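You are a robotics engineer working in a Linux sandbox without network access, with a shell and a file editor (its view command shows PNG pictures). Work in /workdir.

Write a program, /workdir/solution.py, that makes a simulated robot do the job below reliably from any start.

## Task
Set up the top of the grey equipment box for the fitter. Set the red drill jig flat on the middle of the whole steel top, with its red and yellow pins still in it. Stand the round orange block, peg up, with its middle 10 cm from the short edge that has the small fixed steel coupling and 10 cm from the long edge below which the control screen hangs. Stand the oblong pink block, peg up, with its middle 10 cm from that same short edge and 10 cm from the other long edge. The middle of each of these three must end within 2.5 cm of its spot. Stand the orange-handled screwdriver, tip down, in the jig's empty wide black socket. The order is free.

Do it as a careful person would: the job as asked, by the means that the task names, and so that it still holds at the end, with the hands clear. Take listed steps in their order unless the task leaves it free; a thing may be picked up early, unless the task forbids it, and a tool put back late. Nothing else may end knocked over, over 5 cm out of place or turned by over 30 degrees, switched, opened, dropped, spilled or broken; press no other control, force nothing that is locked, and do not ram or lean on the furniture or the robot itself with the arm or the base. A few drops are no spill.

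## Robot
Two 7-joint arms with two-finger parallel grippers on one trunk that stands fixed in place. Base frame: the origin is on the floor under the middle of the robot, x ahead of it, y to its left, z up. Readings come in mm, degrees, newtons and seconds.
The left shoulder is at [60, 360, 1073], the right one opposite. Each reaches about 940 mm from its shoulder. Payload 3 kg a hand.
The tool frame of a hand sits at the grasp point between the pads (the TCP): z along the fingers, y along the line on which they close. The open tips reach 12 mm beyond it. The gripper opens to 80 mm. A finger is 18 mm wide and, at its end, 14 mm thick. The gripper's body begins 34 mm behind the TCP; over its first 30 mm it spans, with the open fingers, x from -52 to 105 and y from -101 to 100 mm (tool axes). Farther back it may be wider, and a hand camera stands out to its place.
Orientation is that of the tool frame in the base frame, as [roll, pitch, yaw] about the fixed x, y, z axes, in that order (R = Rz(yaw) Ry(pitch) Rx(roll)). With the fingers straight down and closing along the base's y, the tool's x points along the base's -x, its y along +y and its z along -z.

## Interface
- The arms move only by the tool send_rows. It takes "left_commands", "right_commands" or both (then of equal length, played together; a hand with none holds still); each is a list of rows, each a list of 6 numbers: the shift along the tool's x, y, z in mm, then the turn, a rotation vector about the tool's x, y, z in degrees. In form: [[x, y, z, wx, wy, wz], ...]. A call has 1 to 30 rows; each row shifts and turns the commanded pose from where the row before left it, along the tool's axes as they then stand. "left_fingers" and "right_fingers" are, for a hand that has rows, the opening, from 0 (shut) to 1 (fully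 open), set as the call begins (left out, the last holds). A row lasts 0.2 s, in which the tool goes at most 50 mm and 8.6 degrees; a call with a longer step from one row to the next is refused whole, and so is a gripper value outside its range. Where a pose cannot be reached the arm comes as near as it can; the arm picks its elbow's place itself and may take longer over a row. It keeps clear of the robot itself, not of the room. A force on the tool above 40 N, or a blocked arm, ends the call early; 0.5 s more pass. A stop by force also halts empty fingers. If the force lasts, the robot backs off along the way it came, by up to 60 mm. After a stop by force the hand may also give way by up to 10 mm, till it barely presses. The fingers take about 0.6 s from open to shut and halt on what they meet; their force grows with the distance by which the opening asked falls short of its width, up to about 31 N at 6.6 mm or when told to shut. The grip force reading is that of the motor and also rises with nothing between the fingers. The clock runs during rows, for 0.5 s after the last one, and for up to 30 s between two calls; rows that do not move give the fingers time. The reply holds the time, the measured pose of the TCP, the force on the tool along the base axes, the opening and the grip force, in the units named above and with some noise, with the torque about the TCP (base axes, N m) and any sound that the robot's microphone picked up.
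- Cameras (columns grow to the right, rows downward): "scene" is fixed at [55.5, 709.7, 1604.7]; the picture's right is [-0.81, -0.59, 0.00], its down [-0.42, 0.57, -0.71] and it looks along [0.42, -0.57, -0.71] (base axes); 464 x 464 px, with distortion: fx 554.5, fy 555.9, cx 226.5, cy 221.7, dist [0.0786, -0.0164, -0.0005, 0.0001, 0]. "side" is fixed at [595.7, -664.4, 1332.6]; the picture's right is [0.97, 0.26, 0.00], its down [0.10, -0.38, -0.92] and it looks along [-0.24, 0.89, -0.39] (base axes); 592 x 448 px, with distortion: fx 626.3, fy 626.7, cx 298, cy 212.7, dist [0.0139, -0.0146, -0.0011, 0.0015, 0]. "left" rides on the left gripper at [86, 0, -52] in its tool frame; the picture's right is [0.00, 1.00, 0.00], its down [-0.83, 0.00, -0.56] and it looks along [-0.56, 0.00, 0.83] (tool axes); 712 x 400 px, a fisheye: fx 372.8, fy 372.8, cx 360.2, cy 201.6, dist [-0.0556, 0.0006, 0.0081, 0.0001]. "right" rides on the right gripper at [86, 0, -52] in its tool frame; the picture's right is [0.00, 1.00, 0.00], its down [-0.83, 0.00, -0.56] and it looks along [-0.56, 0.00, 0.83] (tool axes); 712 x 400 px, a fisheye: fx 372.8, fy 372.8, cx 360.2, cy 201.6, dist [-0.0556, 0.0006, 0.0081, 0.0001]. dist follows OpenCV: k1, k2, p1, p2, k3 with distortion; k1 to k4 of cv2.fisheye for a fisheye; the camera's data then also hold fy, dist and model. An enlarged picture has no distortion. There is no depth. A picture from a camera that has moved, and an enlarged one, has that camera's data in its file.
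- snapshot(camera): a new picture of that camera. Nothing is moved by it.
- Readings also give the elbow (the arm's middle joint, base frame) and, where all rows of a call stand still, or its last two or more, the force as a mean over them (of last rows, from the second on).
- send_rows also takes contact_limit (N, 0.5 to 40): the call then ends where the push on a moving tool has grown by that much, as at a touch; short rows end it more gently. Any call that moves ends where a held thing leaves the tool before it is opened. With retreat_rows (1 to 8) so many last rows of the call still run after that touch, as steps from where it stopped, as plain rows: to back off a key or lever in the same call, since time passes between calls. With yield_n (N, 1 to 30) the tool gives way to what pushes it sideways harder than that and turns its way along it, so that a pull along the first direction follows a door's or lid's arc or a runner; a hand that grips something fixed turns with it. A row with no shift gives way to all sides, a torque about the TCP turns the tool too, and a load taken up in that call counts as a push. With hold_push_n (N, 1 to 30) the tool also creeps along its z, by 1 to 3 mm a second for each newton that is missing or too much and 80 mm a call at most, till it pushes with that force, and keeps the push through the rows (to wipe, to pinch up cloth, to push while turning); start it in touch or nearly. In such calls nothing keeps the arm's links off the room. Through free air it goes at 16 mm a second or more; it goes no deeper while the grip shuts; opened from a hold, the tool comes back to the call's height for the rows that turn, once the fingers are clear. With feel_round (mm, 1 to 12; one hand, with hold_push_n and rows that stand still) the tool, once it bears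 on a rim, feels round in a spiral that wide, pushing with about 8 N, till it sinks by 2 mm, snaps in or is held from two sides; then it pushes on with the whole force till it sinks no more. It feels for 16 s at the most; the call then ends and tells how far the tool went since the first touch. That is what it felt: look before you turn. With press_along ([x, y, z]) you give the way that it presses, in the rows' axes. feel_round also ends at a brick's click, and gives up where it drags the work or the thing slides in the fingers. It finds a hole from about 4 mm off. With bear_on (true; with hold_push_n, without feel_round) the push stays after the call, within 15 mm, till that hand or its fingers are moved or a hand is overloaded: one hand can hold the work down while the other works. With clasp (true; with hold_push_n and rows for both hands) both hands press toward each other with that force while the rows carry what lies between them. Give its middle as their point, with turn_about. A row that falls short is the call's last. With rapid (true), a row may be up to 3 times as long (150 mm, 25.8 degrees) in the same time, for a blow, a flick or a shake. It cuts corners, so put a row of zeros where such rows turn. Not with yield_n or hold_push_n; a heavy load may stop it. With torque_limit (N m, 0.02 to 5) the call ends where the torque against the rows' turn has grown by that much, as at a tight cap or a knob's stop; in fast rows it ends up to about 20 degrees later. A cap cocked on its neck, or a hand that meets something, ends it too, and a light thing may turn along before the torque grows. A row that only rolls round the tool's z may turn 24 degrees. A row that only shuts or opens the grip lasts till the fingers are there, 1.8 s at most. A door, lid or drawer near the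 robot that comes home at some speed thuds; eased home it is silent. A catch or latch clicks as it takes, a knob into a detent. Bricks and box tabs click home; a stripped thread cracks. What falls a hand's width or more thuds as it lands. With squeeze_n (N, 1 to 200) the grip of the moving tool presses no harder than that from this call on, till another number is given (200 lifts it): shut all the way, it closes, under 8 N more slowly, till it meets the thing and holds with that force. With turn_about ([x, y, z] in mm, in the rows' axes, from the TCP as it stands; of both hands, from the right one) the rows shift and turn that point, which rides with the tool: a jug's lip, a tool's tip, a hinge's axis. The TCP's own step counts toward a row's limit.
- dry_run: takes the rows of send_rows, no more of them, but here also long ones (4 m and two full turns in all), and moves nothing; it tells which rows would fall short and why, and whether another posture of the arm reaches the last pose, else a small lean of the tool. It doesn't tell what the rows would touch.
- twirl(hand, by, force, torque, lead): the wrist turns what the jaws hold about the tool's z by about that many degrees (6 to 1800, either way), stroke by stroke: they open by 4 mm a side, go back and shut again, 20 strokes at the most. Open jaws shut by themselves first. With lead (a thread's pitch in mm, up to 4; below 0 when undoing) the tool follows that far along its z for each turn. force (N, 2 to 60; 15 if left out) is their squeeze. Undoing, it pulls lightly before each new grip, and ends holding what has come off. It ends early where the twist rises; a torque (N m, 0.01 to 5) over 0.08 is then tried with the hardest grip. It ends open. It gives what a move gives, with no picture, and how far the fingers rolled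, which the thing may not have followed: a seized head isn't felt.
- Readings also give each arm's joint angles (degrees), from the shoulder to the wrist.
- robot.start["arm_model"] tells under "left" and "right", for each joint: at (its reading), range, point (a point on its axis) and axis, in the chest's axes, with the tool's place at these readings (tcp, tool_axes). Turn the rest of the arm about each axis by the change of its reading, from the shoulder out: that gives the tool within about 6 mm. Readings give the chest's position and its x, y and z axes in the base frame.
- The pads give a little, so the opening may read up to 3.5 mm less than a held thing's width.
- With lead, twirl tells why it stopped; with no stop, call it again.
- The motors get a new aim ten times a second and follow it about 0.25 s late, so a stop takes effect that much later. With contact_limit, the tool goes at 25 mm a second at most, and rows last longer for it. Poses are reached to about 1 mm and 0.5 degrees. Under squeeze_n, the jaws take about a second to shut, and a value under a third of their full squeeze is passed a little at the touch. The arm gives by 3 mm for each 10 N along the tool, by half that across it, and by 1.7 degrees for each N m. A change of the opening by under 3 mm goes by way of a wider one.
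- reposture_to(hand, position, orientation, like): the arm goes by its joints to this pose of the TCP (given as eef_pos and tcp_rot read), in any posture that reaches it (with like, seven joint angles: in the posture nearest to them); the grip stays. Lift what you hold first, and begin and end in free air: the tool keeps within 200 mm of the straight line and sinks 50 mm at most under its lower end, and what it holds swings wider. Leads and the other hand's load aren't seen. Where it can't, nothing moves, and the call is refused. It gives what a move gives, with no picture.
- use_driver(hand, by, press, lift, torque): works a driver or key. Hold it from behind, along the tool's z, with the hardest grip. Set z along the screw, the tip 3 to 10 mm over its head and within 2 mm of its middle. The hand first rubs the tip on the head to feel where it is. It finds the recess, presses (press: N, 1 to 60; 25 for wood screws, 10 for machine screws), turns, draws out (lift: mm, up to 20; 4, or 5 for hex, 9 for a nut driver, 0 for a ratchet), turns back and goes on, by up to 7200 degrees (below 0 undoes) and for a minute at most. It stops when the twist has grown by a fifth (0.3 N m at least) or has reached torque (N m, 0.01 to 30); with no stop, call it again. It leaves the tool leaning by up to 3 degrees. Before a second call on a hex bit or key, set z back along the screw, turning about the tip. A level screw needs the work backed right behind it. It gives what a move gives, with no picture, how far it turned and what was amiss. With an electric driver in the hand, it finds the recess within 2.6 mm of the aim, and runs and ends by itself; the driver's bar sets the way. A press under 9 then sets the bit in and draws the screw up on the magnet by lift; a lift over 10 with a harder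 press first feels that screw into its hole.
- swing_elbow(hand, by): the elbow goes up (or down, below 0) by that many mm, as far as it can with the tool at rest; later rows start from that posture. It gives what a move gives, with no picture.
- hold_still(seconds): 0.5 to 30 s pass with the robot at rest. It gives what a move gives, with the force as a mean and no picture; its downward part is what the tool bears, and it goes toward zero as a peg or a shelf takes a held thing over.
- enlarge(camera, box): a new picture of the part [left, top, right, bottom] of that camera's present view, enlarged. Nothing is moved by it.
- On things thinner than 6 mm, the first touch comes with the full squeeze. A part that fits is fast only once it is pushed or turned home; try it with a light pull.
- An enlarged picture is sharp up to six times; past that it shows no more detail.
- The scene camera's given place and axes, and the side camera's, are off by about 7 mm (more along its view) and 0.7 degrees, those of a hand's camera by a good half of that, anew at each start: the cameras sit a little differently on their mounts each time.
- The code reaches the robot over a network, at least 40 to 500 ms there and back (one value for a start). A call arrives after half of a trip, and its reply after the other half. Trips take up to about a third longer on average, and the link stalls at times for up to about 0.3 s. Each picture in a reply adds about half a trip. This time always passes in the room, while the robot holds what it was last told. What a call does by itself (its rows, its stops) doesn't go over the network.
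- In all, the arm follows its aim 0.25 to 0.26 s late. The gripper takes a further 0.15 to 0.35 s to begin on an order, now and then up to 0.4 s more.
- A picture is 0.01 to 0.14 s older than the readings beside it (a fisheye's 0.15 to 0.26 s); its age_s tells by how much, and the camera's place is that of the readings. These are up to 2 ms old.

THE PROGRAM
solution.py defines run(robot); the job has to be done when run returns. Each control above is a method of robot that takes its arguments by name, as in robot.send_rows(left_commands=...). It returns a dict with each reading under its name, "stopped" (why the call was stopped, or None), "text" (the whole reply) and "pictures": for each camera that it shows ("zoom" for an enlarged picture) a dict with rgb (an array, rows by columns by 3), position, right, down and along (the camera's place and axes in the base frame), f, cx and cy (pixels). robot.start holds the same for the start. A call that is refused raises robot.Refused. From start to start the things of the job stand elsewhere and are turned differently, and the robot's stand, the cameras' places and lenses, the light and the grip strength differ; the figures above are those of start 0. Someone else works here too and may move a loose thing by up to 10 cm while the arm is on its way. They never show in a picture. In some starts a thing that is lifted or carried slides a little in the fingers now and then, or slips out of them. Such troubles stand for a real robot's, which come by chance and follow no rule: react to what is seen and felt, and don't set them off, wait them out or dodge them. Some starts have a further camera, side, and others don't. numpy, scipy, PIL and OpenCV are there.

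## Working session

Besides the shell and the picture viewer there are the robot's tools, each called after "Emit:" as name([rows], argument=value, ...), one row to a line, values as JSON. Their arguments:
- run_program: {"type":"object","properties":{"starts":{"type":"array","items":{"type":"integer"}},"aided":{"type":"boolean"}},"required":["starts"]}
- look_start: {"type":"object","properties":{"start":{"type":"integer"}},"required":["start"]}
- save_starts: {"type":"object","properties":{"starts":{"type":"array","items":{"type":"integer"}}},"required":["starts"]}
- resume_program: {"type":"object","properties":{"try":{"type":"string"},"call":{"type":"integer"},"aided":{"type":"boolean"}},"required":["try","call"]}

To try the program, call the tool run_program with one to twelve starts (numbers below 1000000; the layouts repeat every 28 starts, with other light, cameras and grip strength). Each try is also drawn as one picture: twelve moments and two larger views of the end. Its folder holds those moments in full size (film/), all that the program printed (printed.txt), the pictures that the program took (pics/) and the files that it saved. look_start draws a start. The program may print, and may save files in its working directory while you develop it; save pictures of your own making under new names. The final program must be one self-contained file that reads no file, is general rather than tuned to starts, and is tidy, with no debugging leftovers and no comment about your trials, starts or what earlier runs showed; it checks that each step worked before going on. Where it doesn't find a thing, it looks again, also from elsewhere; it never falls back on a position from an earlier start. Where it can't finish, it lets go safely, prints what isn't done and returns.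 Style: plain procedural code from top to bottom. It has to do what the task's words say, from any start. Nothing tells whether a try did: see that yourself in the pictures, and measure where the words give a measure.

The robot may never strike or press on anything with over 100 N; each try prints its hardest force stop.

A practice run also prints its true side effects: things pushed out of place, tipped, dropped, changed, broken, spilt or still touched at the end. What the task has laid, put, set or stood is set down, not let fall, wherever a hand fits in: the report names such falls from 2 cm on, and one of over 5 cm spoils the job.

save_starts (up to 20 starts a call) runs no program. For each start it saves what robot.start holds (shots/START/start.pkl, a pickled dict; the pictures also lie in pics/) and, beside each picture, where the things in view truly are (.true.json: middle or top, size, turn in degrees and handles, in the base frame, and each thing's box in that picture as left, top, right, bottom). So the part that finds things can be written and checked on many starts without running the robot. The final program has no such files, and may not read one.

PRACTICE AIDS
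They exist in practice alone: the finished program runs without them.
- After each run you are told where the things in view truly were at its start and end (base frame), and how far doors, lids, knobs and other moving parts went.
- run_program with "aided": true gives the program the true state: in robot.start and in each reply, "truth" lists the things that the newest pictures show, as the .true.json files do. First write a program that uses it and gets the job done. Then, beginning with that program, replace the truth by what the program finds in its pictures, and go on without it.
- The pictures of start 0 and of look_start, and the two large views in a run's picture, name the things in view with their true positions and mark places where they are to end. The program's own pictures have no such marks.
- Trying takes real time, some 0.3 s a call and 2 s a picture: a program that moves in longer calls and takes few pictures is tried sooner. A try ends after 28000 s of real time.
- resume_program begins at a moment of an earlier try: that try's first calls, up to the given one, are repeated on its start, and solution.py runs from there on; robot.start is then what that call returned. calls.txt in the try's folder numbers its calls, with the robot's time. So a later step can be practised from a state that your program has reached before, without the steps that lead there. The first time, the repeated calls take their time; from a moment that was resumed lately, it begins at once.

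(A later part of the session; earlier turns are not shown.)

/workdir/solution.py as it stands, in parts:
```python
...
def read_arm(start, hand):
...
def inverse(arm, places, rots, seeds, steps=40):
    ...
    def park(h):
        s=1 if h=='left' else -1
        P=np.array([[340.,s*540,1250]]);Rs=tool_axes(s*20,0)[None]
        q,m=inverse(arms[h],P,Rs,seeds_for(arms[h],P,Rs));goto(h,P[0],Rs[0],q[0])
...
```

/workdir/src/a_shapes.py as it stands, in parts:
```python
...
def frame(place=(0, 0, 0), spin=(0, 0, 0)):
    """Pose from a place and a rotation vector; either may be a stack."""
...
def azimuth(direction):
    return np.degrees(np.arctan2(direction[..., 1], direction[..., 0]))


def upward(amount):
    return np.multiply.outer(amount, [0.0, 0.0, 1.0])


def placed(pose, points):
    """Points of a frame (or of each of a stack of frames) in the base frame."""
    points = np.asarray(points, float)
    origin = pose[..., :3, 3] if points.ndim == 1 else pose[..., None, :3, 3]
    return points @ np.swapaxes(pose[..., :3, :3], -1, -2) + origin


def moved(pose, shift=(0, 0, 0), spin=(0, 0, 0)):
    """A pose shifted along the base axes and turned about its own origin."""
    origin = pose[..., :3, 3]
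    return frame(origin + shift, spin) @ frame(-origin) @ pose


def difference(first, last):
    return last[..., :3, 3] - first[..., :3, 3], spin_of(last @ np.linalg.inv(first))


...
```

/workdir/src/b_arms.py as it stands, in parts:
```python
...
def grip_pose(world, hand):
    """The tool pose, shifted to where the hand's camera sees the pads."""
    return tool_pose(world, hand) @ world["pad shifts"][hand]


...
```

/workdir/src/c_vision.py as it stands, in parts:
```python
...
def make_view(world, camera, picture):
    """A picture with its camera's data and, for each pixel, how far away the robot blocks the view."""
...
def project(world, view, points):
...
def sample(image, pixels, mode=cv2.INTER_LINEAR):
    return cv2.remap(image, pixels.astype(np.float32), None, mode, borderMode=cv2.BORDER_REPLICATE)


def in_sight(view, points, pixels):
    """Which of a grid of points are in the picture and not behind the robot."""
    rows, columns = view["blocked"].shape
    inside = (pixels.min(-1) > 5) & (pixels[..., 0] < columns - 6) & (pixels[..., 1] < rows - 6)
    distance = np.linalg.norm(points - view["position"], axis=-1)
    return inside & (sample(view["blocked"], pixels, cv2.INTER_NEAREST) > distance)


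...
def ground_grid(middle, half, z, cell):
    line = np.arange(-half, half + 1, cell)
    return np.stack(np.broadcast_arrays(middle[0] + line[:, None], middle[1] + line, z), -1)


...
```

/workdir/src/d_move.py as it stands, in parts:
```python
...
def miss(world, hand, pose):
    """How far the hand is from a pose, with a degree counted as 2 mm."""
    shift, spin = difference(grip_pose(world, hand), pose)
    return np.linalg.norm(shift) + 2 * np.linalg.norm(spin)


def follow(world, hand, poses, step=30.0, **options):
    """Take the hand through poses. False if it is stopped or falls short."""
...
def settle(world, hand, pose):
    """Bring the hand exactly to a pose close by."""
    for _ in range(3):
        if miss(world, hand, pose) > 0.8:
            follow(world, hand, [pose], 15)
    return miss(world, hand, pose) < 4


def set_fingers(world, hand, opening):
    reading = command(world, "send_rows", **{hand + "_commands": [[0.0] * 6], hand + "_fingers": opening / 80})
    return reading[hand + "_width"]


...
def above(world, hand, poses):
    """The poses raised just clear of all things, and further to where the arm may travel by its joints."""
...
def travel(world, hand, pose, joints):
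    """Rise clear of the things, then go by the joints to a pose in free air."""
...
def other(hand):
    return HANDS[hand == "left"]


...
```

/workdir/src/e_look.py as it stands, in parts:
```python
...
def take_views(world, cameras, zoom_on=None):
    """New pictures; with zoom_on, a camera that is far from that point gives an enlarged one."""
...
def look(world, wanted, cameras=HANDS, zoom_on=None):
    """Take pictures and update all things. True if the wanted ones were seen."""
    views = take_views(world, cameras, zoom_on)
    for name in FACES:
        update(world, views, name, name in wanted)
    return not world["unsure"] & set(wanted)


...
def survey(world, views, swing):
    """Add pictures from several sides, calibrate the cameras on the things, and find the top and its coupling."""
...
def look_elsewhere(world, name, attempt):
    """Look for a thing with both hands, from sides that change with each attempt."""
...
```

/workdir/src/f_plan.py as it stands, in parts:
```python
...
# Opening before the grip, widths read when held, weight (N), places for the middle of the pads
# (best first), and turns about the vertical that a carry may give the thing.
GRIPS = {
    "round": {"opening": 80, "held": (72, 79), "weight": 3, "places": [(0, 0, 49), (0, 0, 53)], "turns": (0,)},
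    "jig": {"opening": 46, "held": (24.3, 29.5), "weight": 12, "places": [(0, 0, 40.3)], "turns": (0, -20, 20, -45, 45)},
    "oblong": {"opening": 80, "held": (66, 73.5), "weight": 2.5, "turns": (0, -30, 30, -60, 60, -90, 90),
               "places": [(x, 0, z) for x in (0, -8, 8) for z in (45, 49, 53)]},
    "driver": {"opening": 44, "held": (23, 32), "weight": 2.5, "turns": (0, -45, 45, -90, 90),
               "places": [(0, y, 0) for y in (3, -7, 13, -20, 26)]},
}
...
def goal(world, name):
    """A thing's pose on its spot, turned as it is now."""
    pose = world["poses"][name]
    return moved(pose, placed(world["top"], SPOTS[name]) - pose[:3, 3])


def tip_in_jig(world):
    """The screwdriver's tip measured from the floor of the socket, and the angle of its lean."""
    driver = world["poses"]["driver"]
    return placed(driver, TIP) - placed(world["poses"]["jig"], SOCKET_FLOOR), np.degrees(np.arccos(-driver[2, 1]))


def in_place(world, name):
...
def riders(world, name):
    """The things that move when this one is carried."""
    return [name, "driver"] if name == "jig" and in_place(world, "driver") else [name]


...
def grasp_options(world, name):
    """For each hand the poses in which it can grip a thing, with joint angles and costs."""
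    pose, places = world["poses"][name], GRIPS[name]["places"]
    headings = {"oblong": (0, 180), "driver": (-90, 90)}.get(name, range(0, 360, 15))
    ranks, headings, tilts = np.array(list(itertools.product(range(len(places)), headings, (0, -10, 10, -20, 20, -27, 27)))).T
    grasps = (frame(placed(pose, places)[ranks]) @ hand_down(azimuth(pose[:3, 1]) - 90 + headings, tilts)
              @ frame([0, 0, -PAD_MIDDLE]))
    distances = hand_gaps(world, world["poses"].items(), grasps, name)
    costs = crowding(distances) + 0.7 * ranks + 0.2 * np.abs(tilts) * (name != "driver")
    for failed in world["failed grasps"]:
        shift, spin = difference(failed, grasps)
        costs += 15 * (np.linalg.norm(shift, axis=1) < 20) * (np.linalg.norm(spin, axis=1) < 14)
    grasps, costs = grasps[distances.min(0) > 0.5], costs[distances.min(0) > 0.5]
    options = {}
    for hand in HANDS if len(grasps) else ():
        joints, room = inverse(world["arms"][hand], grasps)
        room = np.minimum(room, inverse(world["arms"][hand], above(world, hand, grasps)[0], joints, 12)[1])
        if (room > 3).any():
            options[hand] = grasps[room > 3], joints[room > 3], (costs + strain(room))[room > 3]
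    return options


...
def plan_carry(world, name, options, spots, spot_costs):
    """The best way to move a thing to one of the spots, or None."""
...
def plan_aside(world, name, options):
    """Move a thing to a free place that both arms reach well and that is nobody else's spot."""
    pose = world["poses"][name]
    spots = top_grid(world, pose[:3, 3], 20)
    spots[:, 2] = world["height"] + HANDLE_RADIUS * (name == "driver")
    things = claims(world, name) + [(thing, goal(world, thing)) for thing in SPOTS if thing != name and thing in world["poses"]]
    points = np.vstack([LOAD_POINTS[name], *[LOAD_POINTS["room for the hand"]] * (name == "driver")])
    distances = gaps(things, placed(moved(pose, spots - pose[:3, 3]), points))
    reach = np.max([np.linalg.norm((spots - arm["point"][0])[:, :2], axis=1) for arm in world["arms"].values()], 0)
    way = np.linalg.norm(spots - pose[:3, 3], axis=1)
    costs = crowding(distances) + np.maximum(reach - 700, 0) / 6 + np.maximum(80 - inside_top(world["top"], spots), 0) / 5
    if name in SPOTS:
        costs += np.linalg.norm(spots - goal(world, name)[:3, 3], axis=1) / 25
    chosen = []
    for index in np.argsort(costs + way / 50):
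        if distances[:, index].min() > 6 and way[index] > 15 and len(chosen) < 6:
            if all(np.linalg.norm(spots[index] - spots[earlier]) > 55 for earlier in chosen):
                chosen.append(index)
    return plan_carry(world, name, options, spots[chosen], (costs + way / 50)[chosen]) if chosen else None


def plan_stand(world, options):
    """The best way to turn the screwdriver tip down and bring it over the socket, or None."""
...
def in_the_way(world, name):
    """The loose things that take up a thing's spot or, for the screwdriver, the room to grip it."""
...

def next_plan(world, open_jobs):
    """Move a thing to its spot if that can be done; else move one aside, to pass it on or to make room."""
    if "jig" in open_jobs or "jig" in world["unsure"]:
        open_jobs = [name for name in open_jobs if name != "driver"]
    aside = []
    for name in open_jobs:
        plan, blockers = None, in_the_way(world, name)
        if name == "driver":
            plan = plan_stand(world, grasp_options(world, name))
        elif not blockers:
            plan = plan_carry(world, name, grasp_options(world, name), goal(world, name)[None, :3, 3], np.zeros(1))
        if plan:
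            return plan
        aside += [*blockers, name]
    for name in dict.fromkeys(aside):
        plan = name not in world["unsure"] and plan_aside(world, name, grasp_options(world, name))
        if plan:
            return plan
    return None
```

```bash
cd /workdir; python - <<'E'
s=open('src/f_plan.py').read()
a=s.index("def next_plan(")
s=s[:a]+'''def next_plan(world, open_jobs):
    """Move a thing to its spot if that can be done; else move one aside, to make room or to pass it on."""
    names = [name for name in open_jobs if name in SPOTS] or ["driver"] * ("jig" not in world["unsure"])
    aside = []
    for name in names:
        plan, blockers = None, in_the_way(world, name)
        if name == "driver":
            plan = plan_stand(world, grasp_options(world, name))
        elif not blockers:
            plan = plan_carry(world, name, grasp_options(world, name), goal(world, name)[None, :3, 3], np.zeros(1))
        if plan:
            return plan
        aside += [*blockers, name]
    for name in dict.fromkeys(aside):
        plan = name not in world["unsure"] and plan_aside(world, name, grasp_options(world, name))
        if plan:
            return plan
    return None

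'''
s=s.replace("np.maximum(reach - 700, 0) / 6","np.maximum(reach - 760, 0) / 6").replace("len(chosen) < 6","len(chosen) < 8")
s=s.replace('''"places": [(0, 0, 49), (0, 0, 53)], "turns": (0,)}''','''"places": [(0, 0, 49, 0), (0, 0, 53, 6)], "turns": (0,)}''')
s=s.replace('''[(0, 0, 40.3)]''','''[(0, 0, 40.3, 0)]''')
s=s.replace('''[(x, 0, z) for x in (0, -8, 8) for z in (45, 49, 53)]''','''[(x, 0, z, abs(x) / 3 + z - 45) for x in (0, -8, 8) for z in (45, 49, 53)]''')
s=s.replace('''[(0, y, 0) for y in (3, -7, 13, -20, 26)]''','''[(0, y, 0, abs(y - 3) / 2) for y in (3, -7, 13, -20, 26)]''')
s=s.replace('''# (best first), and turns''','''# with their costs, and turns''')
s=s.replace('''world["poses"][name], GRIPS[name]["places"]''','''world["poses"][name], np.array(GRIPS[name]["places"])''')
s=s.replace("ranks, headings, tilts =","place, headings, tilts =").replace("placed(pose, places)[ranks]","placed(pose, places[place, :3])").replace("0.7 * ranks","places[place, 3]")
open('src/f_plan.py','w').write(s)
E
cat > src/g_act.py <<'E'

# ---------------------------------------------------------------- handling

def holds(world, hand, name):
    narrowest, widest = GRIPS[name]["held"]
    return narrowest < world["reading"][hand + "_width"] < widest


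def let_go(world, hand, name):
    """Open the fingers and draw them back along the tool."""
    set_fingers(world, hand, max(GRIPS[name]["opening"], world["reading"][hand + "_width"] + 12) if name != "driver" else 56)
    world["holding"] = None
    pose = grip_pose(world, hand)
    if pose[2, 2] > -0.8:
        follow(world, hand, [pose @ frame([0, 0, -25]), pose @ frame([0, 0, -60])], 10)
    else:
        follow(world, hand, [moved(pose, upward(25))], 8)
    follow(world, hand, [above(world, hand, grip_pose(world, hand))[0]])


def lower_until_touch(world, hand, depth, force):
    """Go straight down by depth at most, until the hand feels that force."""
    return not follow(world, hand, [moved(grip_pose(world, hand), upward(-depth))], 5, contact_limit=force)


def pick(world, plan):
    """Look at the thing from just above it and, if all is as planned for, grip it."""
    name, hand, planned = plan["name"], plan["hand"], dict(world["poses"])
    clear, high = above(world, hand, plan["grasp"])
    if not park(world, other(hand)):
        return False
    if miss(world, hand, clear) > 130 or miss(world, hand, above(world, hand, grip_pose(world, hand))[0]) > 5:
        if not travel(world, hand, high, inverse(world["arms"][hand], high[None], plan["joints"])[0][0]):
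            world["failed grasps"].append(plan["grasp"])
            return False
    world["parked"].discard(hand)
    follow(world, hand, [clear], **{hand + "_fingers": GRIPS[name]["opening"] / 80})
    if not look(world, [name]):
        return False
    for thing, pose in world["poses"].items():
        shift, spin = difference(planned.get(thing, frame()), pose)
        if np.linalg.norm(shift) > 8 or np.linalg.norm(spin) > 8 and thing != "round":
            return False

    shift, spin = difference(planned[name], world["poses"][name])
    grasp = moved(plan["grasp"], shift, spin * [0, 0, name != "round"])
    if not reach_round(world, hand, grasp):
        world["failed grasps"].append(grasp)
        return False
    set_fingers(world, hand, 0)
    if not holds(world, hand, name):
        let_go(world, hand, name)
        return False
    world["holding"] = hand, name
    world["gripping axis"] = grasp[:3, 1]
    return True


def reach_round(world, hand, grasp):
    """Lower the open fingers round a thing. A finger that lands on it shows by its torque which way to shift."""
    clear = above(world, hand, grasp)[0]
    for _ in range(3):
        if not settle(world, hand, moved(grasp, upward(clear[2, 3] - grasp[2, 3]))):
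            break
        torque = np.array(world["reading"][hand + "_torque"])
        follow(world, hand, [grasp], 5, contact_limit=5)
        if grip_pose(world, hand)[2, 3] < grasp[2, 3] + 3:
            return True
        lever = np.cross([0, 0, 1], world["reading"][hand + "_torque"] - torque) @ grasp[:3, 1]
        grasp = moved(grasp, grasp[:3, 1] * 2.0 * np.sign(lever))
        follow(world, hand, [moved(grip_pose(world, hand), upward(clear[2, 3] - grip_pose(world, hand)[2, 3]))], 15)
    return False


def carry(world, plan):
    """Lift the gripped thing, take it along the planned way and set it down by touch."""
    name, hand, start = plan["name"], plan["hand"], grip_pose(world, plan["hand"])
    going_along = {thing: np.linalg.inv(start) @ world["poses"][thing] for thing in riders(world, name)}
    fading = np.linspace(1, 0, len(plan["way"]))[:, None]
    shift, spin = difference(plan["grasp"], start)
    way = moved(plan["way"], shift * fading, spin * fading)
    if follow(world, hand, way[:1], 6) and holds(world, hand, name):
        follow(world, hand, way)
    if holds(world, hand, name):
        lower_until_touch(world, hand, grip_pose(world, hand)[2, 3] - start[2, 3] + 8, GRIPS[name]["weight"] + 4)
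    end = grip_pose(world, hand)
    for thing, relation in going_along.items():
        shift, spin = difference(start, end)
        world["poses"][thing] = moved(start, shift * [1, 1, 0], spin * [0, 0, 1]) @ relation
    let_go(world, hand, name)


def follow_with_driver(world, hand, poses, step=20.0, **options):
    """Move the hand, and with it the pose of the screwdriver that it holds."""
    start = grip_pose(world, hand)
    arrived = follow(world, hand, poses, step, **options)
    world["poses"]["driver"] = grip_pose(world, hand) @ np.linalg.inv(start) @ world["poses"]["driver"]
    world["gripping axis"] = grip_pose(world, hand)[:3, 1]
    return arrived


def watch_driver(world, hand):
    """See how the screwdriver sits in the fingers and where the jig is. True if it is still held."""
    if holds(world, hand, "driver"):
        look(world, ["driver"], world["cameras"], placed(world["poses"]["driver"], TIP * 0.6))
    return holds(world, hand, "driver") and "driver" not in world["unsure"]


def seat_driver(world, hand):
    """Lower the tip into the socket, shifting a little where the collar lands on the rim. True once it is in."""
    start = grip_pose(world, hand)
    for attempt in range(6):
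        depth = tip_in_jig(world)[0][2]
        follow_with_driver(world, hand, [moved(grip_pose(world, hand), upward(-depth - 5))], 4, contact_limit=4)
        if not watch_driver(world, hand):
            return False
        tip = tip_in_jig(world)[0]
        if tip[2] < 4:
            return True
        if tip[2] > 25:
            break
        nudge = placed(frame(spin=upward(137 * attempt)), [min(attempt, 2), 0, 0])
        shift = np.clip(-tip * [1, 1, 0], -4, 4) + nudge
        raised = moved(grip_pose(world, hand), upward(5))
        follow_with_driver(world, hand, [raised, moved(raised, shift)], 4)
    else:
        return in_place(world, "driver")
    follow_with_driver(world, hand, [moved(grip_pose(world, hand), upward(start[2, 3] - grip_pose(world, hand)[2, 3]))], 8)
    return False


def stand_driver(world, hand):
    """Turn the gripped screwdriver tip down and stand it in the socket; failing that, lay it back."""
    passed = [grip_pose(world, hand)]
    seen = look(world, ["driver"], [hand])
    for _ in range(8):
        if not seen:
            break
        tip, lean = tip_in_jig(world)
        if np.linalg.norm(tip[:2]) < 2 and lean < 3:
            if seat_driver(world, hand):
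                return let_go(world, hand, "driver")
        else:
            joints = np.array([world["reading"][hand + "_joint angles"]], float)
            plan = plan_stand(world, {hand: (grip_pose(world, hand)[None], joints, np.zeros(1))})
            if not plan:
                break
            way = plan["turning"] if lean > 45 else plan["crossing"][-1:] if np.linalg.norm(tip[:2]) < 15 else plan["crossing"]
            if follow_with_driver(world, hand, way):
                passed += list(way)
        seen = watch_driver(world, hand)
    if holds(world, hand, "driver"):
        if len(passed) > 1:
            follow_with_driver(world, hand, passed[:0:-1])
        follow_with_driver(world, hand, [moved(passed[0], upward(-2))], 5, contact_limit=6)
    world["unsure"].add("driver")
    return let_go(world, hand, "driver")


# ---------------------------------------------------------------- the job

def pins_seen(world, views):
    """Whether the pictures show the yellow and the red cap above their bushes."""
    shown = []
    for cap, hues in ([0, 0, 73], (0.6, 1.3)), ([0, -65, 88], (-0.3, 0.35)):
        votes = []
        for view in views:
            grid = ground_grid(placed(world["poses"]["jig"], cap), 4, world["height"] + cap[2], 2.0)
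            pixels = project(world, view, grid)
            if in_sight(view, grid, pixels).all():
                red, green, blue = np.median(sample(view["image"], pixels), (0, 1))
                votes.append(red > 1.15 * blue and hues[0] < (green - blue) / (red - blue) < hues[1])
        shown.append(2 * sum(votes) >= len(votes) > 0)
    return all(shown)


def find_top(world):
    """Survey from more and more sides until the top and its coupling are found."""
    views = [make_view(world, camera, picture) for camera, picture in world["reading"]["pictures"].items()]
    for hand in HANDS:
        park(world, hand)
    views += take_views(world, world["cameras"])
    return any(survey(world, views, swing) for swing in (0, 30, -60))


def work(world):
    """Do whatever is open, one thing at a time, until a last look with both hands clear finds nothing to do."""
    searches, checked = 0, False
    for _ in range(30):
        lost = [name for name in JOB if name in world["unsure"]]
        open_jobs = [name for name in JOB if name not in lost and not in_place(world, name)]
        if lost and searches < 4:
            look_elsewhere(world, lost[0], searches)
            searches += 1
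            continue
        plan = open_jobs and next_plan(world, open_jobs)
        if plan:
            checked = False
            if pick(world, plan):
                if "way" in plan:
                    carry(world, plan)
                else:
                    stand_driver(world, plan["hand"])
                look(world, riders(world, plan["name"]))
                searches *= bool(lost)
        elif checked:
            return
        else:
            for hand in HANDS:
                park(world, hand)
            look(world, JOB, world["cameras"])
            checked = True


def run(robot):
    start = robot.start
    world = {"robot": robot, "reading": start, "cameras": list(start["pictures"]),
             "arms": {hand: read_arm(start, hand) for hand in HANDS},
             "mounts": {camera: np.zeros(6) for camera in start["pictures"]},
             "pad shifts": {hand: frame() for hand in HANDS},
             "height": TOP_HEIGHT, "middle": np.array([600.0, 0.0, TOP_HEIGHT]),
             "poses": {}, "unsure": set(), "parked": set(), "failed grasps": [],
             "holding": None, "gripping axis": np.array([1.0, 0.0, 0.0])}
    found = False
    try:
        found = find_top(world)
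        if found:
            work(world)
    except robot.Refused as refusal:
        print("Stopped, as the robot refused a call:", refusal)
        if world["holding"]:
            hand, name = world["holding"]
            lower_until_touch(world, hand, 120, GRIPS[name]["weight"] + 4)
            let_go(world, hand, name)
    for hand in HANDS:
        park(world, hand)

    if not found:
        print("Not done: the top of the box and its coupling were not found, so nothing was moved.")
        return
    problems = [f"the {TITLES[name]} is not seen in its place" for name in JOB
                if name in world["unsure"] or not in_place(world, name)]
    if "jig" in world["poses"] and not pins_seen(world, take_views(world, HANDS)):
        problems.append("the two pins are not seen in the jig")
    print("Not done: " + "; ".join(problems) + "." if problems else "Done: all four things are in their places.")
E
cat > dev/debug.py <<'E'


# ================= debug =================
import time as _time, pickle as _pickle, traceback as _tb
np.set_printoptions(precision=1,suppress=True,linewidth=200)
_D={'truth':{},'n':0,'t0':_time.time()}
_NM={'drill jig':'jig','round locating nest':'round','oblong locating nest':'oblong','torque driver':'driver','sealed kit pack':'packs'}
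_CEN={'jig':[0,0,21],'round':[0,0,41.5],'oblong':[0,0,41.5],'driver':[0,25.2,0],'packs':[0,0,26]}
def _log(*a):
    with open('log.txt','a') as f: print(f"[{_D['W']['reading']['clock'] if 'W' in _D else 0:.0f}s/{_time.time()-_D['t0']:.0f}]",*a,file=f)
def _truth(r):
    for t in r.get('truth',[]) or []:
        if t['name'] in _NM:_D['truth'][_NM[t['name']]]=t
def _wrap(name,after,before=None):
    f=globals()[name]
    def g(*a,**k):
        _D['W']=a[0]
        c=before(*a,**k) if before else None
        r=f(*a,**k);after(r,c,*a,**k);return r
    globals()[name]=g
def _errs(W,names=FACES):
    o=''
    for n in names:
        if n in W['poses'] and n in _D['truth']:
            t=_D['truth'][n];d=placed(W['poses'][n],_CEN[n])-t['centre']
            o+=f" {n}{'?' if n in W['unsure'] else ''} {d if n=='driver' else d[:2]}"+(f" tilt{t['tilt']}" if t.get('tilt') else '')
    return o
def _cmd(r,c,W,name,**k):
    _truth(r)
    if r.get('stopped'):
        h='left' if 'left_commands' in k or k.get('hand')=='left' else 'right'
        _log('    stop',name,h,str(r['stopped'])[:150],np.array(r[h+'_eef_pos']),r[h+'_ft_force'],r[h+'_torque'],r[h+'_width'])
    for key in r:
        if 'sound' in key or 'heard' in key:_log('    sound',r[key])
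_wrap('command',_cmd)
def _tv(r,c,W,*a,**k):
    _D['n']+=1
    keep={k:v for k,v in W.items() if k not in('robot','reading')};keep['reading']={k:v for k,v in W['reading'].items() if k not in('pictures','text')}
    _pickle.dump((keep,[dict(v,image=v['image'].astype(np.uint8),blocked=v['blocked'].astype(np.uint16)) for v in r],dict(_D['truth'])),open(f"look{_D['n']:02d}.pkl",'wb'))
_wrap('take_views',_tv)
_mv=make_view
_sc={}
def _tp(r,c,W,views,name,*a,**k):_sc.setdefault(name,[]).append(f'{r[0]:.2f}/{r[1]}')
_wrap('try_pose',_tp)
def _lk(r,c,W,wanted,*a,**k):
    _log('  look',_D['n'],wanted,r,' '.join(f"{n}:{v[0]}{'>'+max(v) if len(v)>1 else ''}" for n,v in _sc.items()),'|',_errs(W))
    if 'driver' in wanted and 'jig' in W['poses'] and W['poses']['driver'][2,1]<-.5:_log('     tip',*tip_in_jig(W))
_wrap('look',_lk,lambda *a,**k:_sc.clear())
_wrap('look_elsewhere',_lk,lambda *a,**k:_sc.clear())
def _sv(r,c,W,*a):
    _log('survey',r,_errs(W),'height',round(W['height'],1),'pads',[p[:3,3] for p in W['pad shifts'].values()],'top',W['middle'],round(float(azimuth(W['top'][:3,0])),1) if r else None)
_wrap('survey',_sv)
def _pl(p,c,W,*a):
    if not p:return _log('NO PLAN',a)
    g=p['grasp'];o=f"PLAN {p['name']} {p['hand']} h{(azimuth(g[:3,1])+90)%360-180:.0f} t{np.degrees(np.arcsin(-g[2,0])):.0f} at{g[:3,3]} c{p['cost']:.0f}"
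    if 'way' in p:w=p['way'];o+=f" lift{w[0][2,3]-g[2,3]:.0f} turn{difference(g,w[-1])[1][2]:.0f} to{w[-1][:2,3]}"
    else:e=p['crossing'][-1];o+=f" az{azimuth(e[:3,2]):.0f} lev{np.degrees(np.arcsin(-e[2,2])):.0f} cam{'UP' if e[2,0]>0 else 'DN'}"
    _log(o)
_wrap('next_plan',_pl)
def _fo(r,c,W,h,poses,*a,**k):
    s,w=difference(grip_pose(W,h),poses[-1])
    if not r and not W['reading']['stopped'] or r and miss(W,h,poses[-1])>5:_log('    follow',r,h,s,w,W['reading'][h+'_joint angles'],W['reading']['text'][-200:] if not r else '')
_wrap('follow',_fo)
_wrap('travel',lambda r,c,W,h,p,q:r or _log('    TRAVEL FAILED',h,p[:3,3],q,grip_pose(W,h)[:3,3]))
_wrap('reach_round',lambda r,c,W,h,g:_log('  reach',r,*difference(grip_pose(W,h),g)))
_wrap('set_fingers',lambda r,c,W,h,o:_log('  fingers',h,o,'->',r,W['reading'][h+'_gripper_force'],W['reading'][h+'_ft_force']))
_wrap('pick',lambda r,c,W,p:r or _log('  pick gave up'))
_wrap('plan_stand',lambda r,c,W,o:_log('  plan_stand',r and round(r['cost'])))
_wrap('seat_driver',lambda r,c,W,h:_log('  seat',r))
_run=run
def run(robot):
    _truth(robot.start)
    try:_run(robot)
    except Exception:
        print(_tb.format_exc()[-900:])
    _log('END')
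E
cat > build.sh <<'E'
#!/bin/bash
cd /workdir
cat src/*.py > solution.py
[ "$1" = d ] && cat dev/debug.py >> solution.py
python -m py_compile solution.py && wc -l solution.py
E
chmod +x build.sh; ./build.sh d; export OMP_NUM_THREADS=1 OPENBLAS_NUM_THREADS=1; python dev/t2.py 17 20 18 & python dev/t2.py 23 21 22; wait
```

```text
1419 solution.py
426 144 {'round': 144, 'jig': 242, 'oblong': 144, 'driver': 83, 'room for the hand': 108}
17 [604. -67.] round:r h-180 t0 z52 c19 lift9 turn0 len577 1s | jig:l h-45 t0 z44 c22 lift9 turn0 len124 1s | oblong:l h1 t0 z48 c38 lift9 turn-0 len233 2s ->[145.  55.] | oblong:r h1 t0 z48 c13 lift9 turn-0 len309 1s | driver:r h90 t27 z16 c20 az-60 lev27 camUP 4s
426 144 {'round': 144, 'jig': 242, 'oblong': 144, 'driver': 83, 'room for the hand': 108}
23 [752.  90.] round:l h0 t0 z52 c18 lift9 turn0 len575 1s | jig:l h-60 t27 z43 c24 lift9 turn0 len124 1s | oblong:l h1 t20 z52 c93 lift68 turn0 len563 6s ->[ -55. -145.] | oblong:r h1 t20 z48 c29 lift21 turn0 len209 1s | driver:l h-90 t-20 z16 c20 az-90 lev20 camDN 4s
20 [711.  90.] round:l h0 t0 z52 c18 lift9 turn0 len575 1s | jig:l h-60 t27 z43 c24 lift9 turn0 len124 1s | oblong:l h1 t10 z48 c47 lift21 turn-0 len549 2s ->[ -35. -165.] | oblong:r h1 t10 z48 c16 lift9 turn-0 len187 1s | driver:l h-90 t-20 z16 c20 az-90 lev20 camDN 5s
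21 [504. -77.] round:r h0 t-10 z56 c29 lift9 turn0 len584 1s | jig:l h-45 t0 z44 c22 lift9 turn0 len124 1s | oblong:r h1 t20 z52 c29 lift9 turn0 len536 1s | driver:l h-90 t-20 z16 c20 az-90 lev20 camDN 5s
22 [584.  90.] round:r h-165 t-10 z56 c25 lift9 turn-0 len577 1s | jig:l h-45 t0 z44 c22 lift9 turn0 len124 1s | oblong:l h1 t10 z48 c20 lift9 turn-30 len538 1s | driver:r h90 t27 z16 c20 az-50 lev27 camUP 5s
18 [689.  90.] round:l h0 t0 z52 c18 lift9 turn0 len575 1s | jig:l h-45 t0 z44 c22 lift9 turn0 len124 1s | oblong:l h1 t10 z48 c49 lift21 turn-30 len481 4s ->[  45. -165.] | oblong:r h-29 t0 z48 c13 lift9 turn0 len112 1s | driver:l h-90 t-20 z16 c20 az-90 lev20 camDN 4s
```

Emit:
run_program(starts=[5], aided=true)

```text
start 5: the program ran to its end; ended at 103 s after 49 calls; force stops 0; side effects: round nest is still touched; picture: runs/007_start5/film.png
truly, at the start (base frame, mm): drill jig middle [728.0, 140.0, 887.0], turned 0.0 degrees; equipment box top top [618.0, 40.0, 866.0], turned 0.0 degrees; round locating nest middle [444.0, 360.0, 907.0], turned 0.0 degrees; oblong locating nest middle [783.0, 365.0, 907.0], turned 1.0 degrees; torque driver middle [468.0, 90.0, 879.0], turned 0.0 degrees; jig's bush socket top [728.0, 205.0, 867.0], turned 0.0 degrees; coupling dust cap middle [614.0, -215.0, 909.0], turned 0.0 degrees; red locating pin middle [728.0, 75.0, 919.0], turned 0.0 degrees; sealed kit pack middle [609.0, 355.0, 906.0], turned 1.0 degrees; yellow locating pin middle [728.0, 140.0, 911.0], turned 0.0 degrees; sealed kit pack middle [607.0, 355.0, 879.0], turned 0.0 degrees; pendant stop button middle [375.0, -30.0, 803.0], slid to 0.0 (shut 0.0, open 5.0)
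truly, at the end (base frame, mm): drill jig middle [728.0, 140.0, 887.0], turned 0.0 degrees; equipment box top top [618.0, 40.0, 866.0], turned 0.0 degrees; round locating nest middle [492.0, -154.0, 908.0], turned 2.0 degrees; oblong locating nest middle [783.0, 365.0, 907.0], turned 1.0 degrees; torque driver middle [468.0, 90.0, 879.0], turned 0.0 degrees; jig's bush socket top [728.0, 205.0, 867.0], turned 0.0 degrees; coupling dust cap middle [614.0, -215.0, 909.0], turned 0.0 degrees; pendant stop button middle [375.0, -30.0, 803.0], slid to 0.0 (shut 0.0, open 5.0); antenna middle [617.0, -267.0, 700.0], turned to 0.0 degrees (shut 0.0, open 180.0); red locating pin middle [728.0, 75.0, 919.0], turned 0.0 degrees; emergency stop button middle [751.0, -277.0, 749.0], slid to 0.0 (shut 0.0, open 6.0); pendant power switch middle [375.0, 150.0, 795.0], turned to 90.0 degrees (shut 0.0, open 90.0); cordless control pendant middle [372.0, 60.0, 675.0], turned -90.0 degrees; blue reset button middle [752.0, -256.0, 687.0], slid to -0.0 (shut 0.0, open 3.0); yellow locating pin middle [728.0, 140.0, 911.0], turned 0.0 degrees; equipment box isolator middle [847.0, -135.0, 690.0], turned to 90.0 degrees (shut 0.0, open 90.0)
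truly, parts that move: pendant stop button slides from 0 (shut) to 5 (open) mm: 0 at the start, 0 to 0 on the way, 0 at the end; pendant power switch turns from 0 (shut) to 90 (open) degrees: 90 at the start, 90 to 90 on the way, 90 at the end; antenna turns from 0 (shut) to 180 (open) degrees: 0 at the start, 0 to 0 on the way, 0 at the end; emergency stop button slides from 0 (shut) to 6 (open) mm: 0 at the start, 0 to 0 on the way, 0 at the end; blue reset button slides from 0 (shut) to 3 (open) mm: -0 at the start, -0 to -0 on the way, -0 at the end; equipment box isolator turns from 0 (shut) to 90 (open) degrees: 90 at the start, 90 to 90 on the way, 90 at the end
Stopped, as the robot refused a call: 1.0825 is not a number from 0 to 1
dth"] + 12) if name != "driver" else 56)
    ~~~~~~~~~~~^^^^^^^^^^^^^^^^^^^^^^^^^^^^^^^^^^^^^^^^^^^^^^^^^^^^^^^^^^^^^^^^^^^^^^^^^^^^^^^^^^^^^^^^^^^^^^^^^^^^^^^^^^^^^^
  File "solution.py", line 1362, in g
    r=f(*a,**k);after(r,c,*a,**k);return r
  File "solution.py", line 629, in set_fingers
    reading = command(world, "send_rows", **{hand + "_commands": [[0.0] * 6], hand + "_fingers": opening / 80})
  File "solution.py", line 1362, in g
    r=f(*a,**k);after(r,c,*a,**k);return r
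  File "solution.py", line 591, in command
    world["reading"] = getattr(world["robot"], name)(**arguments)
                       ~~~~~~~~~~~~~~~~~~~~~~~~~~~~~^^^^^^^^^^^^^
    return self._answer()
           ~~~~~~~~~~~~^^
Refused: 1.0825 is not a number from 0 to 1
```

```bash
cd /workdir; cat runs/007_start5/log.txt; python - <<'E'
s=open('src/g_act.py').read()
s=s.replace('''max(GRIPS[name]["opening"], world["reading"][hand + "_width"] + 12) if name != "driver" else 56)''','''np.clip(world["reading"][hand + "_width"] + 24, GRIPS[name]["opening"], 80))''')
open('src/g_act.py','w').write(s)
s=open('src/d_move.py').read()
s=s.replace('hand + "_fingers": opening / 80}','hand + "_fingers": float(opening) / 80}')
open('src/d_move.py','w').write(s)
E
./build.sh d; wc -l src/*
```

```text
[54s/98] survey True  jig [ 0.5 -1. ] oblong [ 0.7 -1. ] round [ 0.4 -1.3] driver [ 0.8 -0.8 -0.1] packs [ 3.1 -1. ] height 865.9 pads [array([ 0.3, -0.7,  0.1]), array([-0.8, -0.9,  0.2])] top [618.2  90.4 865.9] -0.0
[54s/99] PLAN round left h172 t0 at[444.4 358.7 918.2] c22 lift9 turn0 to[ 493.2 -153.6]
[84s/125]   look 10 ['round'] True jig:0.73/46 oblong:0.66/19 round:0.86/138 driver:0.78/78 packs:0.58/42>0.58/42 |  jig [ 1.6 -1.5] oblong [ 0.7 -1. ] round [ 0.6 -1.2] driver [ 1.4 -1.3 -0.1] packs [ 4.3 -1.6]
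[90s/129]   reach True [0.5 0.6 2.7] [-0.1 -0.2  0.1]
[92s/131]   fingers left 0 -> 74.8 25.8 [0.4, 0.6, 0.2]
[102s/146]     stop send_rows left stopped in row 3 (left hand): the force on the tool changed by as much as was asked; the commanded pose now lies on the row's line, as far along as th [ 492.  -154.4  926.3] [0.2, -1.2, -0.4] [-0.06, 0.0, 0.04] 74.6
[103s/148]     stop send_rows left stopped in row 3 (left hand): the force on the tool changed by as much as was asked; the commanded pose now lies on the row's line, as far along as th [ 492.1 -154.3  926.3] [-0.2, 0.1, 0.3] [-0.09, -0.05, -0.01] 74.6
[103s/148] END
1419 solution.py
  212 src/a_shapes.py
   82 src/b_arms.py
  292 src/c_vision.py
  115 src/d_move.py
  138 src/e_look.py
  259 src/f_plan.py
  245 src/g_act.py
 1343 total
```

Emit:
run_program(starts=[5], aided=true)

```text
start 5: the program ran to its end; ended at 346 s after 217 calls; force stops 1, the hardest at 40 N; side effects: none; picture: runs/008_start5/film.png
truly, at the start (base frame, mm): drill jig middle [728.0, 140.0, 887.0], turned 0.0 degrees; equipment box top top [618.0, 40.0, 866.0], turned 0.0 degrees; round locating nest middle [444.0, 360.0, 907.0], turned 0.0 degrees; oblong locating nest middle [783.0, 365.0, 907.0], turned 1.0 degrees; torque driver middle [468.0, 90.0, 879.0], turned 0.0 degrees; jig's bush socket top [728.0, 205.0, 867.0], turned 0.0 degrees; coupling dust cap middle [614.0, -215.0, 909.0], turned 0.0 degrees; red locating pin middle [728.0, 75.0, 919.0], turned 0.0 degrees; sealed kit pack middle [609.0, 355.0, 906.0], turned 1.0 degrees; yellow locating pin middle [728.0, 140.0, 911.0], turned 0.0 degrees; sealed kit pack middle [607.0, 355.0, 879.0], turned 0.0 degrees; pendant stop button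 middle [375.0, -30.0, 803.0], slid to 0.0 (shut 0.0, open 5.0)
truly, at the end (base frame, mm): drill jig middle [618.0, 91.0, 887.0], turned -1.0 degrees; equipment box top top [618.0, 40.0, 866.0], turned 0.0 degrees; round locating nest middle [491.0, -155.0, 907.0], turned 1.0 degrees; oblong locating nest middle [742.0, -153.0, 907.0], turned -29.0 degrees; torque driver middle [625.0, 145.0, 949.0], turned 40.0 degrees; jig's bush socket top [620.0, 156.0, 867.0], turned -1.0 degrees; coupling dust cap middle [614.0, -215.0, 909.0], turned 0.0 degrees; sealed kit pack middle [609.0, 355.0, 906.0], turned 1.0 degrees
truly, parts that move: pendant stop button slides from 0 (shut) to 5 (open) mm: 0 at the start, 0 to 0 on the way, 0 at the end; pendant power switch turns from 0 (shut) to 90 (open) degrees: 90 at the start, 90 to 90 on the way, 90 at the end; antenna turns from 0 (shut) to 180 (open) degrees: 0 at the start, 0 to 0 on the way, 0 at the end; emergency stop button slides from 0 (shut) to 6 (open) mm: 0 at the start, 0 to 0 on the way, 0 at the end; blue reset button slides from 0 (shut) to 3 (open) mm: -0 at the start, -0 to -0 on the way, -0 at the end; equipment box isolator turns from 0 (shut) to 90 (open) degrees: 90 at the start, 90 to 90 on the way, 90 at the end; equipment box door turns from 0 (shut) to 110 (open) degrees: 0 at the start, 0 to 0 on the way, 0 at the end
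Done: all four things are in their places.
```

```bash
cd /workdir; cat runs/008_start5/log.txt
```

```text
[56s/103] survey True  jig [ 0.4 -0.9] oblong [ 0.6 -1. ] round [ 0.3 -1.4] driver [ 0.7 -0.8 -0.1] packs [ 2.9 -1. ] height 865.9 pads [array([ 0.3, -0.7,  0.1]), array([-0.4, -0.9,  0.2])] top [618.1  90.4 865.9] -0.0
[56s/104] PLAN round left h171 t0 at[444.3 358.6 918.2] c22 lift9 turn-0 to[ 493.1 -153.6]
[86s/129]   look 10 ['round'] True jig:0.73/45 oblong:0.66/19 round:0.87/137 driver:0.80/78 packs:0.57/34>0.57/34 |  jig [ 1.7 -1.5] oblong [ 0.6 -1. ] round [ 0.5 -1.4] driver [ 1.4 -1.4 -0.1] packs [ 4.3 -2.2]
[92s/133]   reach True [1.  1.4 1. ] [-0.1  0.1  0.3]
[93s/134]   fingers left 0 -> 75.1 26.5 [-0.7, -0.2, -0.5]
[104s/147]     stop send_rows left stopped in row 4 (left hand): the force on the tool changed by as much as was asked; the commanded pose now lies on the row's line, as far along as th [ 490.4 -154.6  917.9] [-0.1, -0.4, -1.6] [0.0, 0.0, 0.0] 75.1
[105s/148]   fingers left 80.0 -> 80.1 0.1 [0.1, -0.5, -0.5]
[108s/156]   look 11 ['round'] True jig:0.29/4 oblong:0.00/0 round:0.93/136 driver:0.82/93 packs:0.00/0 |  jig [ 1.7 -1.5] oblong [ 0.6 -1. ] round [ 0.6 -1.2] driver [ 0.1 -1.7 -0.1] packs [ 4.3 -2.2]
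[108s/157] PLAN jig left h-45 t0 at[729.7 138.5 909.5] c22 lift9 turn0 to[618.1  90.4]
[116s/167]   look 12 ['jig'] True jig:0.96/351 oblong:0.38/6 round:0.78/35 driver:0.73/49 packs:0.64/34>0.64/34 |  jig [ 0.5 -0.9] oblong [ 0.6 -1. ] round [ 1.6 -0.5] driver [ 1.7 -1.4 -0.1] packs [ 4.4 -1.7]
[122s/171]   reach True [-0.3 -0.3 -1.6] [-0.  -0.  -0.3]
[123s/173]   fingers left 0 -> 26.7 26.3 [0.6, -1.4, 0.1]
[124s/174]     follow True left [-0.9 -1.2  4.8] [ 0.  -0.1 -0. ] [15.5, 37.0, 3.3, 88.2, -2.4, 55.1, -25.2] 
[126s/178]     follow True left [-0.5  0.7 -7.3] [ 0.1  0.4 -0.1] [20.6, 22.1, 5.6, 111.1, -3.0, 46.5, -17.4] 
[128s/180]   fingers left 46.0 -> 46.0 0.1 [0.7, -0.5, -0.6]
[131s/186]   look 13 ['jig'] True jig:0.97/355 oblong:0.44/8 round:0.88/70 driver:0.89/138 packs:0.42/9 |  jig [ 1.1 -0.9] oblong [ 0.6 -1. ] round [ 0.8 -0.6] driver [ 1.1 -0.6 -0.1] packs [ 4.4 -1.7]
[131s/187] PLAN oblong left h1 t20 at[790.4 364.2 918. ] c33 lift9 turn-30 to[ 749.1 -157. ]
[137s/197]   look 14 ['oblong'] True jig:0.81/58 oblong:0.92/148 round:0.78/35 driver:0.78/49 packs:0.41/34>0.41/34 |  jig [ 1.6 -2.1] oblong [ 0.6 -1.1] round [1.7 0.2] driver [ 1.6 -1.5 -0.1] packs [ 4.4 -1.7]
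[142s/200]   reach True [-1.5 -0.6 -0.1] [-0.1  0.1 -0. ]
[144s/201]   fingers left 0 -> 69.9 25.8 [-0.2, 0.4, 0.0]
[154s/215]     stop send_rows left stopped in row 4 (left hand): the force on the tool changed by as much as was asked; the commanded pose now lies on the row's line, as far along as th [ 749.9 -156.9  918.3] [-0.1, 0.4, -2.0] [0.0, -0.07, -0.02] 69.9
[155s/216]   fingers left 80.0 -> 80.0 0.0 [0.3, 0.1, 0.1]
[158s/222]   look 15 ['oblong'] True jig:0.75/59 oblong:0.91/156 round:0.77/34 driver:0.73/49 packs:0.35/13 |  jig [ 1.9 -1.3] oblong [ 0.8 -0.2] round [ 1.5 -0.1] driver [ 1.6 -1.6 -0.1] packs [ 4.4 -1.7]
[158s/227]   plan_stand 20
[158s/227] PLAN driver right h90 t27 at[469.6  64.7 881.8] c20 az-30 lev27 camUP
[174s/242]   look 16 ['driver'] True jig:0.88/209 oblong:0.71/24 round:0.00/0 driver:0.90/208 packs:0.92/121 |  jig [1.3 1.2] oblong [ 0.8 -0.2] round [ 1.5 -0.1] driver [ 1.5  0.9 -0.1] packs [ 3.1 -1.6]
[181s/247]     stop send_rows right stopped in row 20 (right hand): the force on the tool passed its limit at 40 N (the readings are from after the stop); the commanded pose is now the m [469.5  67.5 881.1] [-0.6, 0.5, 0.5] [-0.03, -0.02, -0.01] 43.8
[181s/247]   reach True [-0.8 -0.8  0.7] [-0.2  0.3 -0.1]
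[183s/249]   fingers right 0 -> 29.9 26.1 [0.5, 0.8, 0.7]
[184s/252]   look 17 ['driver'] True jig:0.82/51 oblong:0.00/0 round:0.00/0 driver:0.81/165 packs:0.00/0 |  jig [3.8 3.3] oblong [ 0.8 -0.2] round [ 1.5 -0.1] driver [ 2.1  1.3 -0.1] packs [ 1.1 -1.6]
[184s/253]   plan_stand 10
[187s/256]     stop send_rows right stopped in row 9 (right hand): the held thing left the tool; the commanded pose is now the measured one [469.5  69.7 938.4] [-0.4, 0.6, -0.8] [0.0, -0.06, -0.01] 0.1
[188s/257]   fingers right 44.0 -> 44.0 0.1 [-0.1, 0.0, -0.6]
[191s/264]   look 18 ['driver'] True jig:0.94/214 oblong:0.71/24 round:0.00/0 driver:0.31/240>0.91/236 packs:0.89/79 |  jig [1.3 0.8] oblong [ 0.8 -0.2] round [ 1.5 -0.1] driver [ 1.6  1.2 -0.8] packs [ 3.  -1.7]
[191s/270]   plan_stand 21
[191s/270] PLAN driver right h92 t27 at[474.6  66.5 881.5] c21 az-28 lev28 camUP
[201s/280]   look 19 ['driver'] True jig:0.86/210 oblong:0.71/24 round:0.00/0 driver:0.92/210 packs:0.91/122 |  jig [1.6 1.1] oblong [ 0.8 -0.2] round [ 1.5 -0.1] driver [ 1.6  0.8 -0.2] packs [ 3.2 -1.6]
[208s/286]   reach True [-0.4 -0.1  0.6] [0.3 0.1 0.1]
[210s/288]   fingers right 0 -> 29.4 26.6 [0.6, 0.8, 0.4]
[211s/291]   look 20 ['driver'] True jig:0.81/49 oblong:0.00/0 round:0.00/0 driver:0.88/203 packs:0.00/0 |  jig [3.2 2.7] oblong [ 0.8 -0.2] round [ 1.5 -0.1] driver [ 0.4  0.6 -0.2] packs [ 1.2 -1.6]
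[211s/291]   plan_stand 10
[217s/308]   look 21 ['driver'] True jig:0.92/338 oblong:0.86/61 round:0.80/97 driver:0.85/291 packs:0.00/0 |  jig [1.1 0.3] oblong [0.  2.8] round [ 1.3 -3.6] driver [ 2.1 -2.   0.5] tilt89 packs [ 3.2 -1.6]
[217s/308]      tip [-141.7  -96.6   60.1] 1.8343259431835943
[217s/308]   plan_stand 8
[223s/326]   look 22 ['driver'] True jig:0.96/559 oblong:0.87/82 round:0.64/18 driver:0.75/385>0.75/387 packs:0.82/167 |  jig [ 1.3 -0.3] oblong [-0.1  2.1] round [ 1.3 -3.6] driver [ 1.4 -0.4  0.4] tilt88 packs [ 2.9 -2. ]
[223s/326]      tip [-4.1 -3.4 59.9] 1.8518304374749197
[223s/326]   plan_stand 5
[229s/345]   look 23 ['driver'] True jig:0.94/566 oblong:0.88/81 round:0.50/10 driver:0.74/379>0.74/379 packs:0.81/166 |  jig [ 1.3 -0.3] oblong [-0.2  2.2] round [ 1.3 -3.6] driver [ 1.1 -1.6  0.6] tilt88 packs [ 2.9 -2. ]
[229s/345]      tip [ 1.1 -0.4 59.1] 0.11632600762687122
[237s/353]     stop send_rows right stopped in row 17 (right hand): the force on the tool changed by as much as was asked; the commanded pose now lies on the row's line, as far along as  [617.9 156.8 974. ] [-0.1, -0.2, 0.3] [-0.04, -0.06, 0.03] 29.4
[238s/367]   look 24 ['driver'] True jig:0.86/340 oblong:0.84/51 round:0.00/0 driver:0.72/297>0.73/316 packs:0.79/183 |  jig [ 0.6 -0.7] oblong [0.6 3.6] round [ 1.3 -3.6] driver [ 2.5 -2.5  0.3] tilt88 packs [ 1.4 -2.1]
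[238s/367]      tip [ 3.8 -3.8 -0.2] 1.5689277941313413
[238s/367]   seat True
[243s/371]   fingers right 53.4 -> 53.8 0.1 [-0.5, 0.0, 0.5]
[247s/381]   look 25 ['driver'] False jig:0.90/258 oblong:0.85/55 round:0.77/33 driver:0.26/176>0.46/239 packs:0.85/127 |  jig [0.8 2.1] oblong [0.7 3.1] round [0.2 2.5] driver? [-2.5  8.5  2.3] tilt77 packs [ 2.9 -0.4]
[247s/381]      tip [ 3.1 -6.6 -0.2] 1.5689277941313413
[265s/406]   look 28 driver None jig:0.87/465 oblong:0.92/117 round:0.84/51 driver:0.25/292>0.39/284 packs:0.85/248 |  jig [ 1.  -0.9] oblong [ 0.8 -0.2] round [ 0.  -0.9] driver? [-2.5  8.5  2.3] tilt77 packs [ 3.4 -1.5]
[265s/406]      tip [ 2.9 -3.6 -0.2] 1.5689277941313413
[286s/431]   look 31 driver None jig:0.85/443 oblong:0.93/184 round:0.90/87 driver:0.24/270>0.36/282 packs:0.85/263 |  jig [ 1.1 -0.9] oblong [1.  0.4] round [ 0.5 -0.9] driver? [-2.5  8.5  2.3] tilt77 packs [ 1.  -0.9]
[286s/431]      tip [ 2.9 -3.6 -0.2] 1.5689277941313413
[306s/457]   look 34 driver None jig:0.87/468 oblong:0.94/167 round:0.92/117 driver:0.23/281>0.29/287 packs:0.89/330 |  jig [ 0.8 -0.7] oblong [0.8 0.3] round [ 0.7 -0.4] driver? [-2.5  8.5  2.3] tilt77 packs [ 2.5 -0.7]
[306s/457]      tip [ 3.2 -3.8 -0.2] 1.5689277941313413
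[332s/487]   look 37 driver None jig:0.85/437 oblong:0.94/151 round:0.89/84 driver:0.20/272>0.64/268 packs:0.88/284 |  jig [ 0.8 -0.9] oblong [ 1.  -0.1] round [-0.3 -0.7] driver [ 0.2 -1.2 -0.2] tilt77 packs [ 2.4 -0.7]
[332s/487]      tip [-1.2  7.8 -0.3] 13.750296470184592
[341s/505]   look 38 ('round', 'jig', 'oblong', 'driver') True jig:0.93/249 oblong:0.93/135 round:0.90/104 driver:0.69/184>0.70/184 packs:0.92/243 |  jig [ 1.1 -1. ] oblong [ 0.9 -0.4] round [ 0.4 -1.1] driver [ 0.8 -2.   0.1] tilt77 packs [ 1.3 -1.8]
[341s/505]      tip [-0.4  6.4 -0.2] 13.204950556508946
[345s/511] END
```

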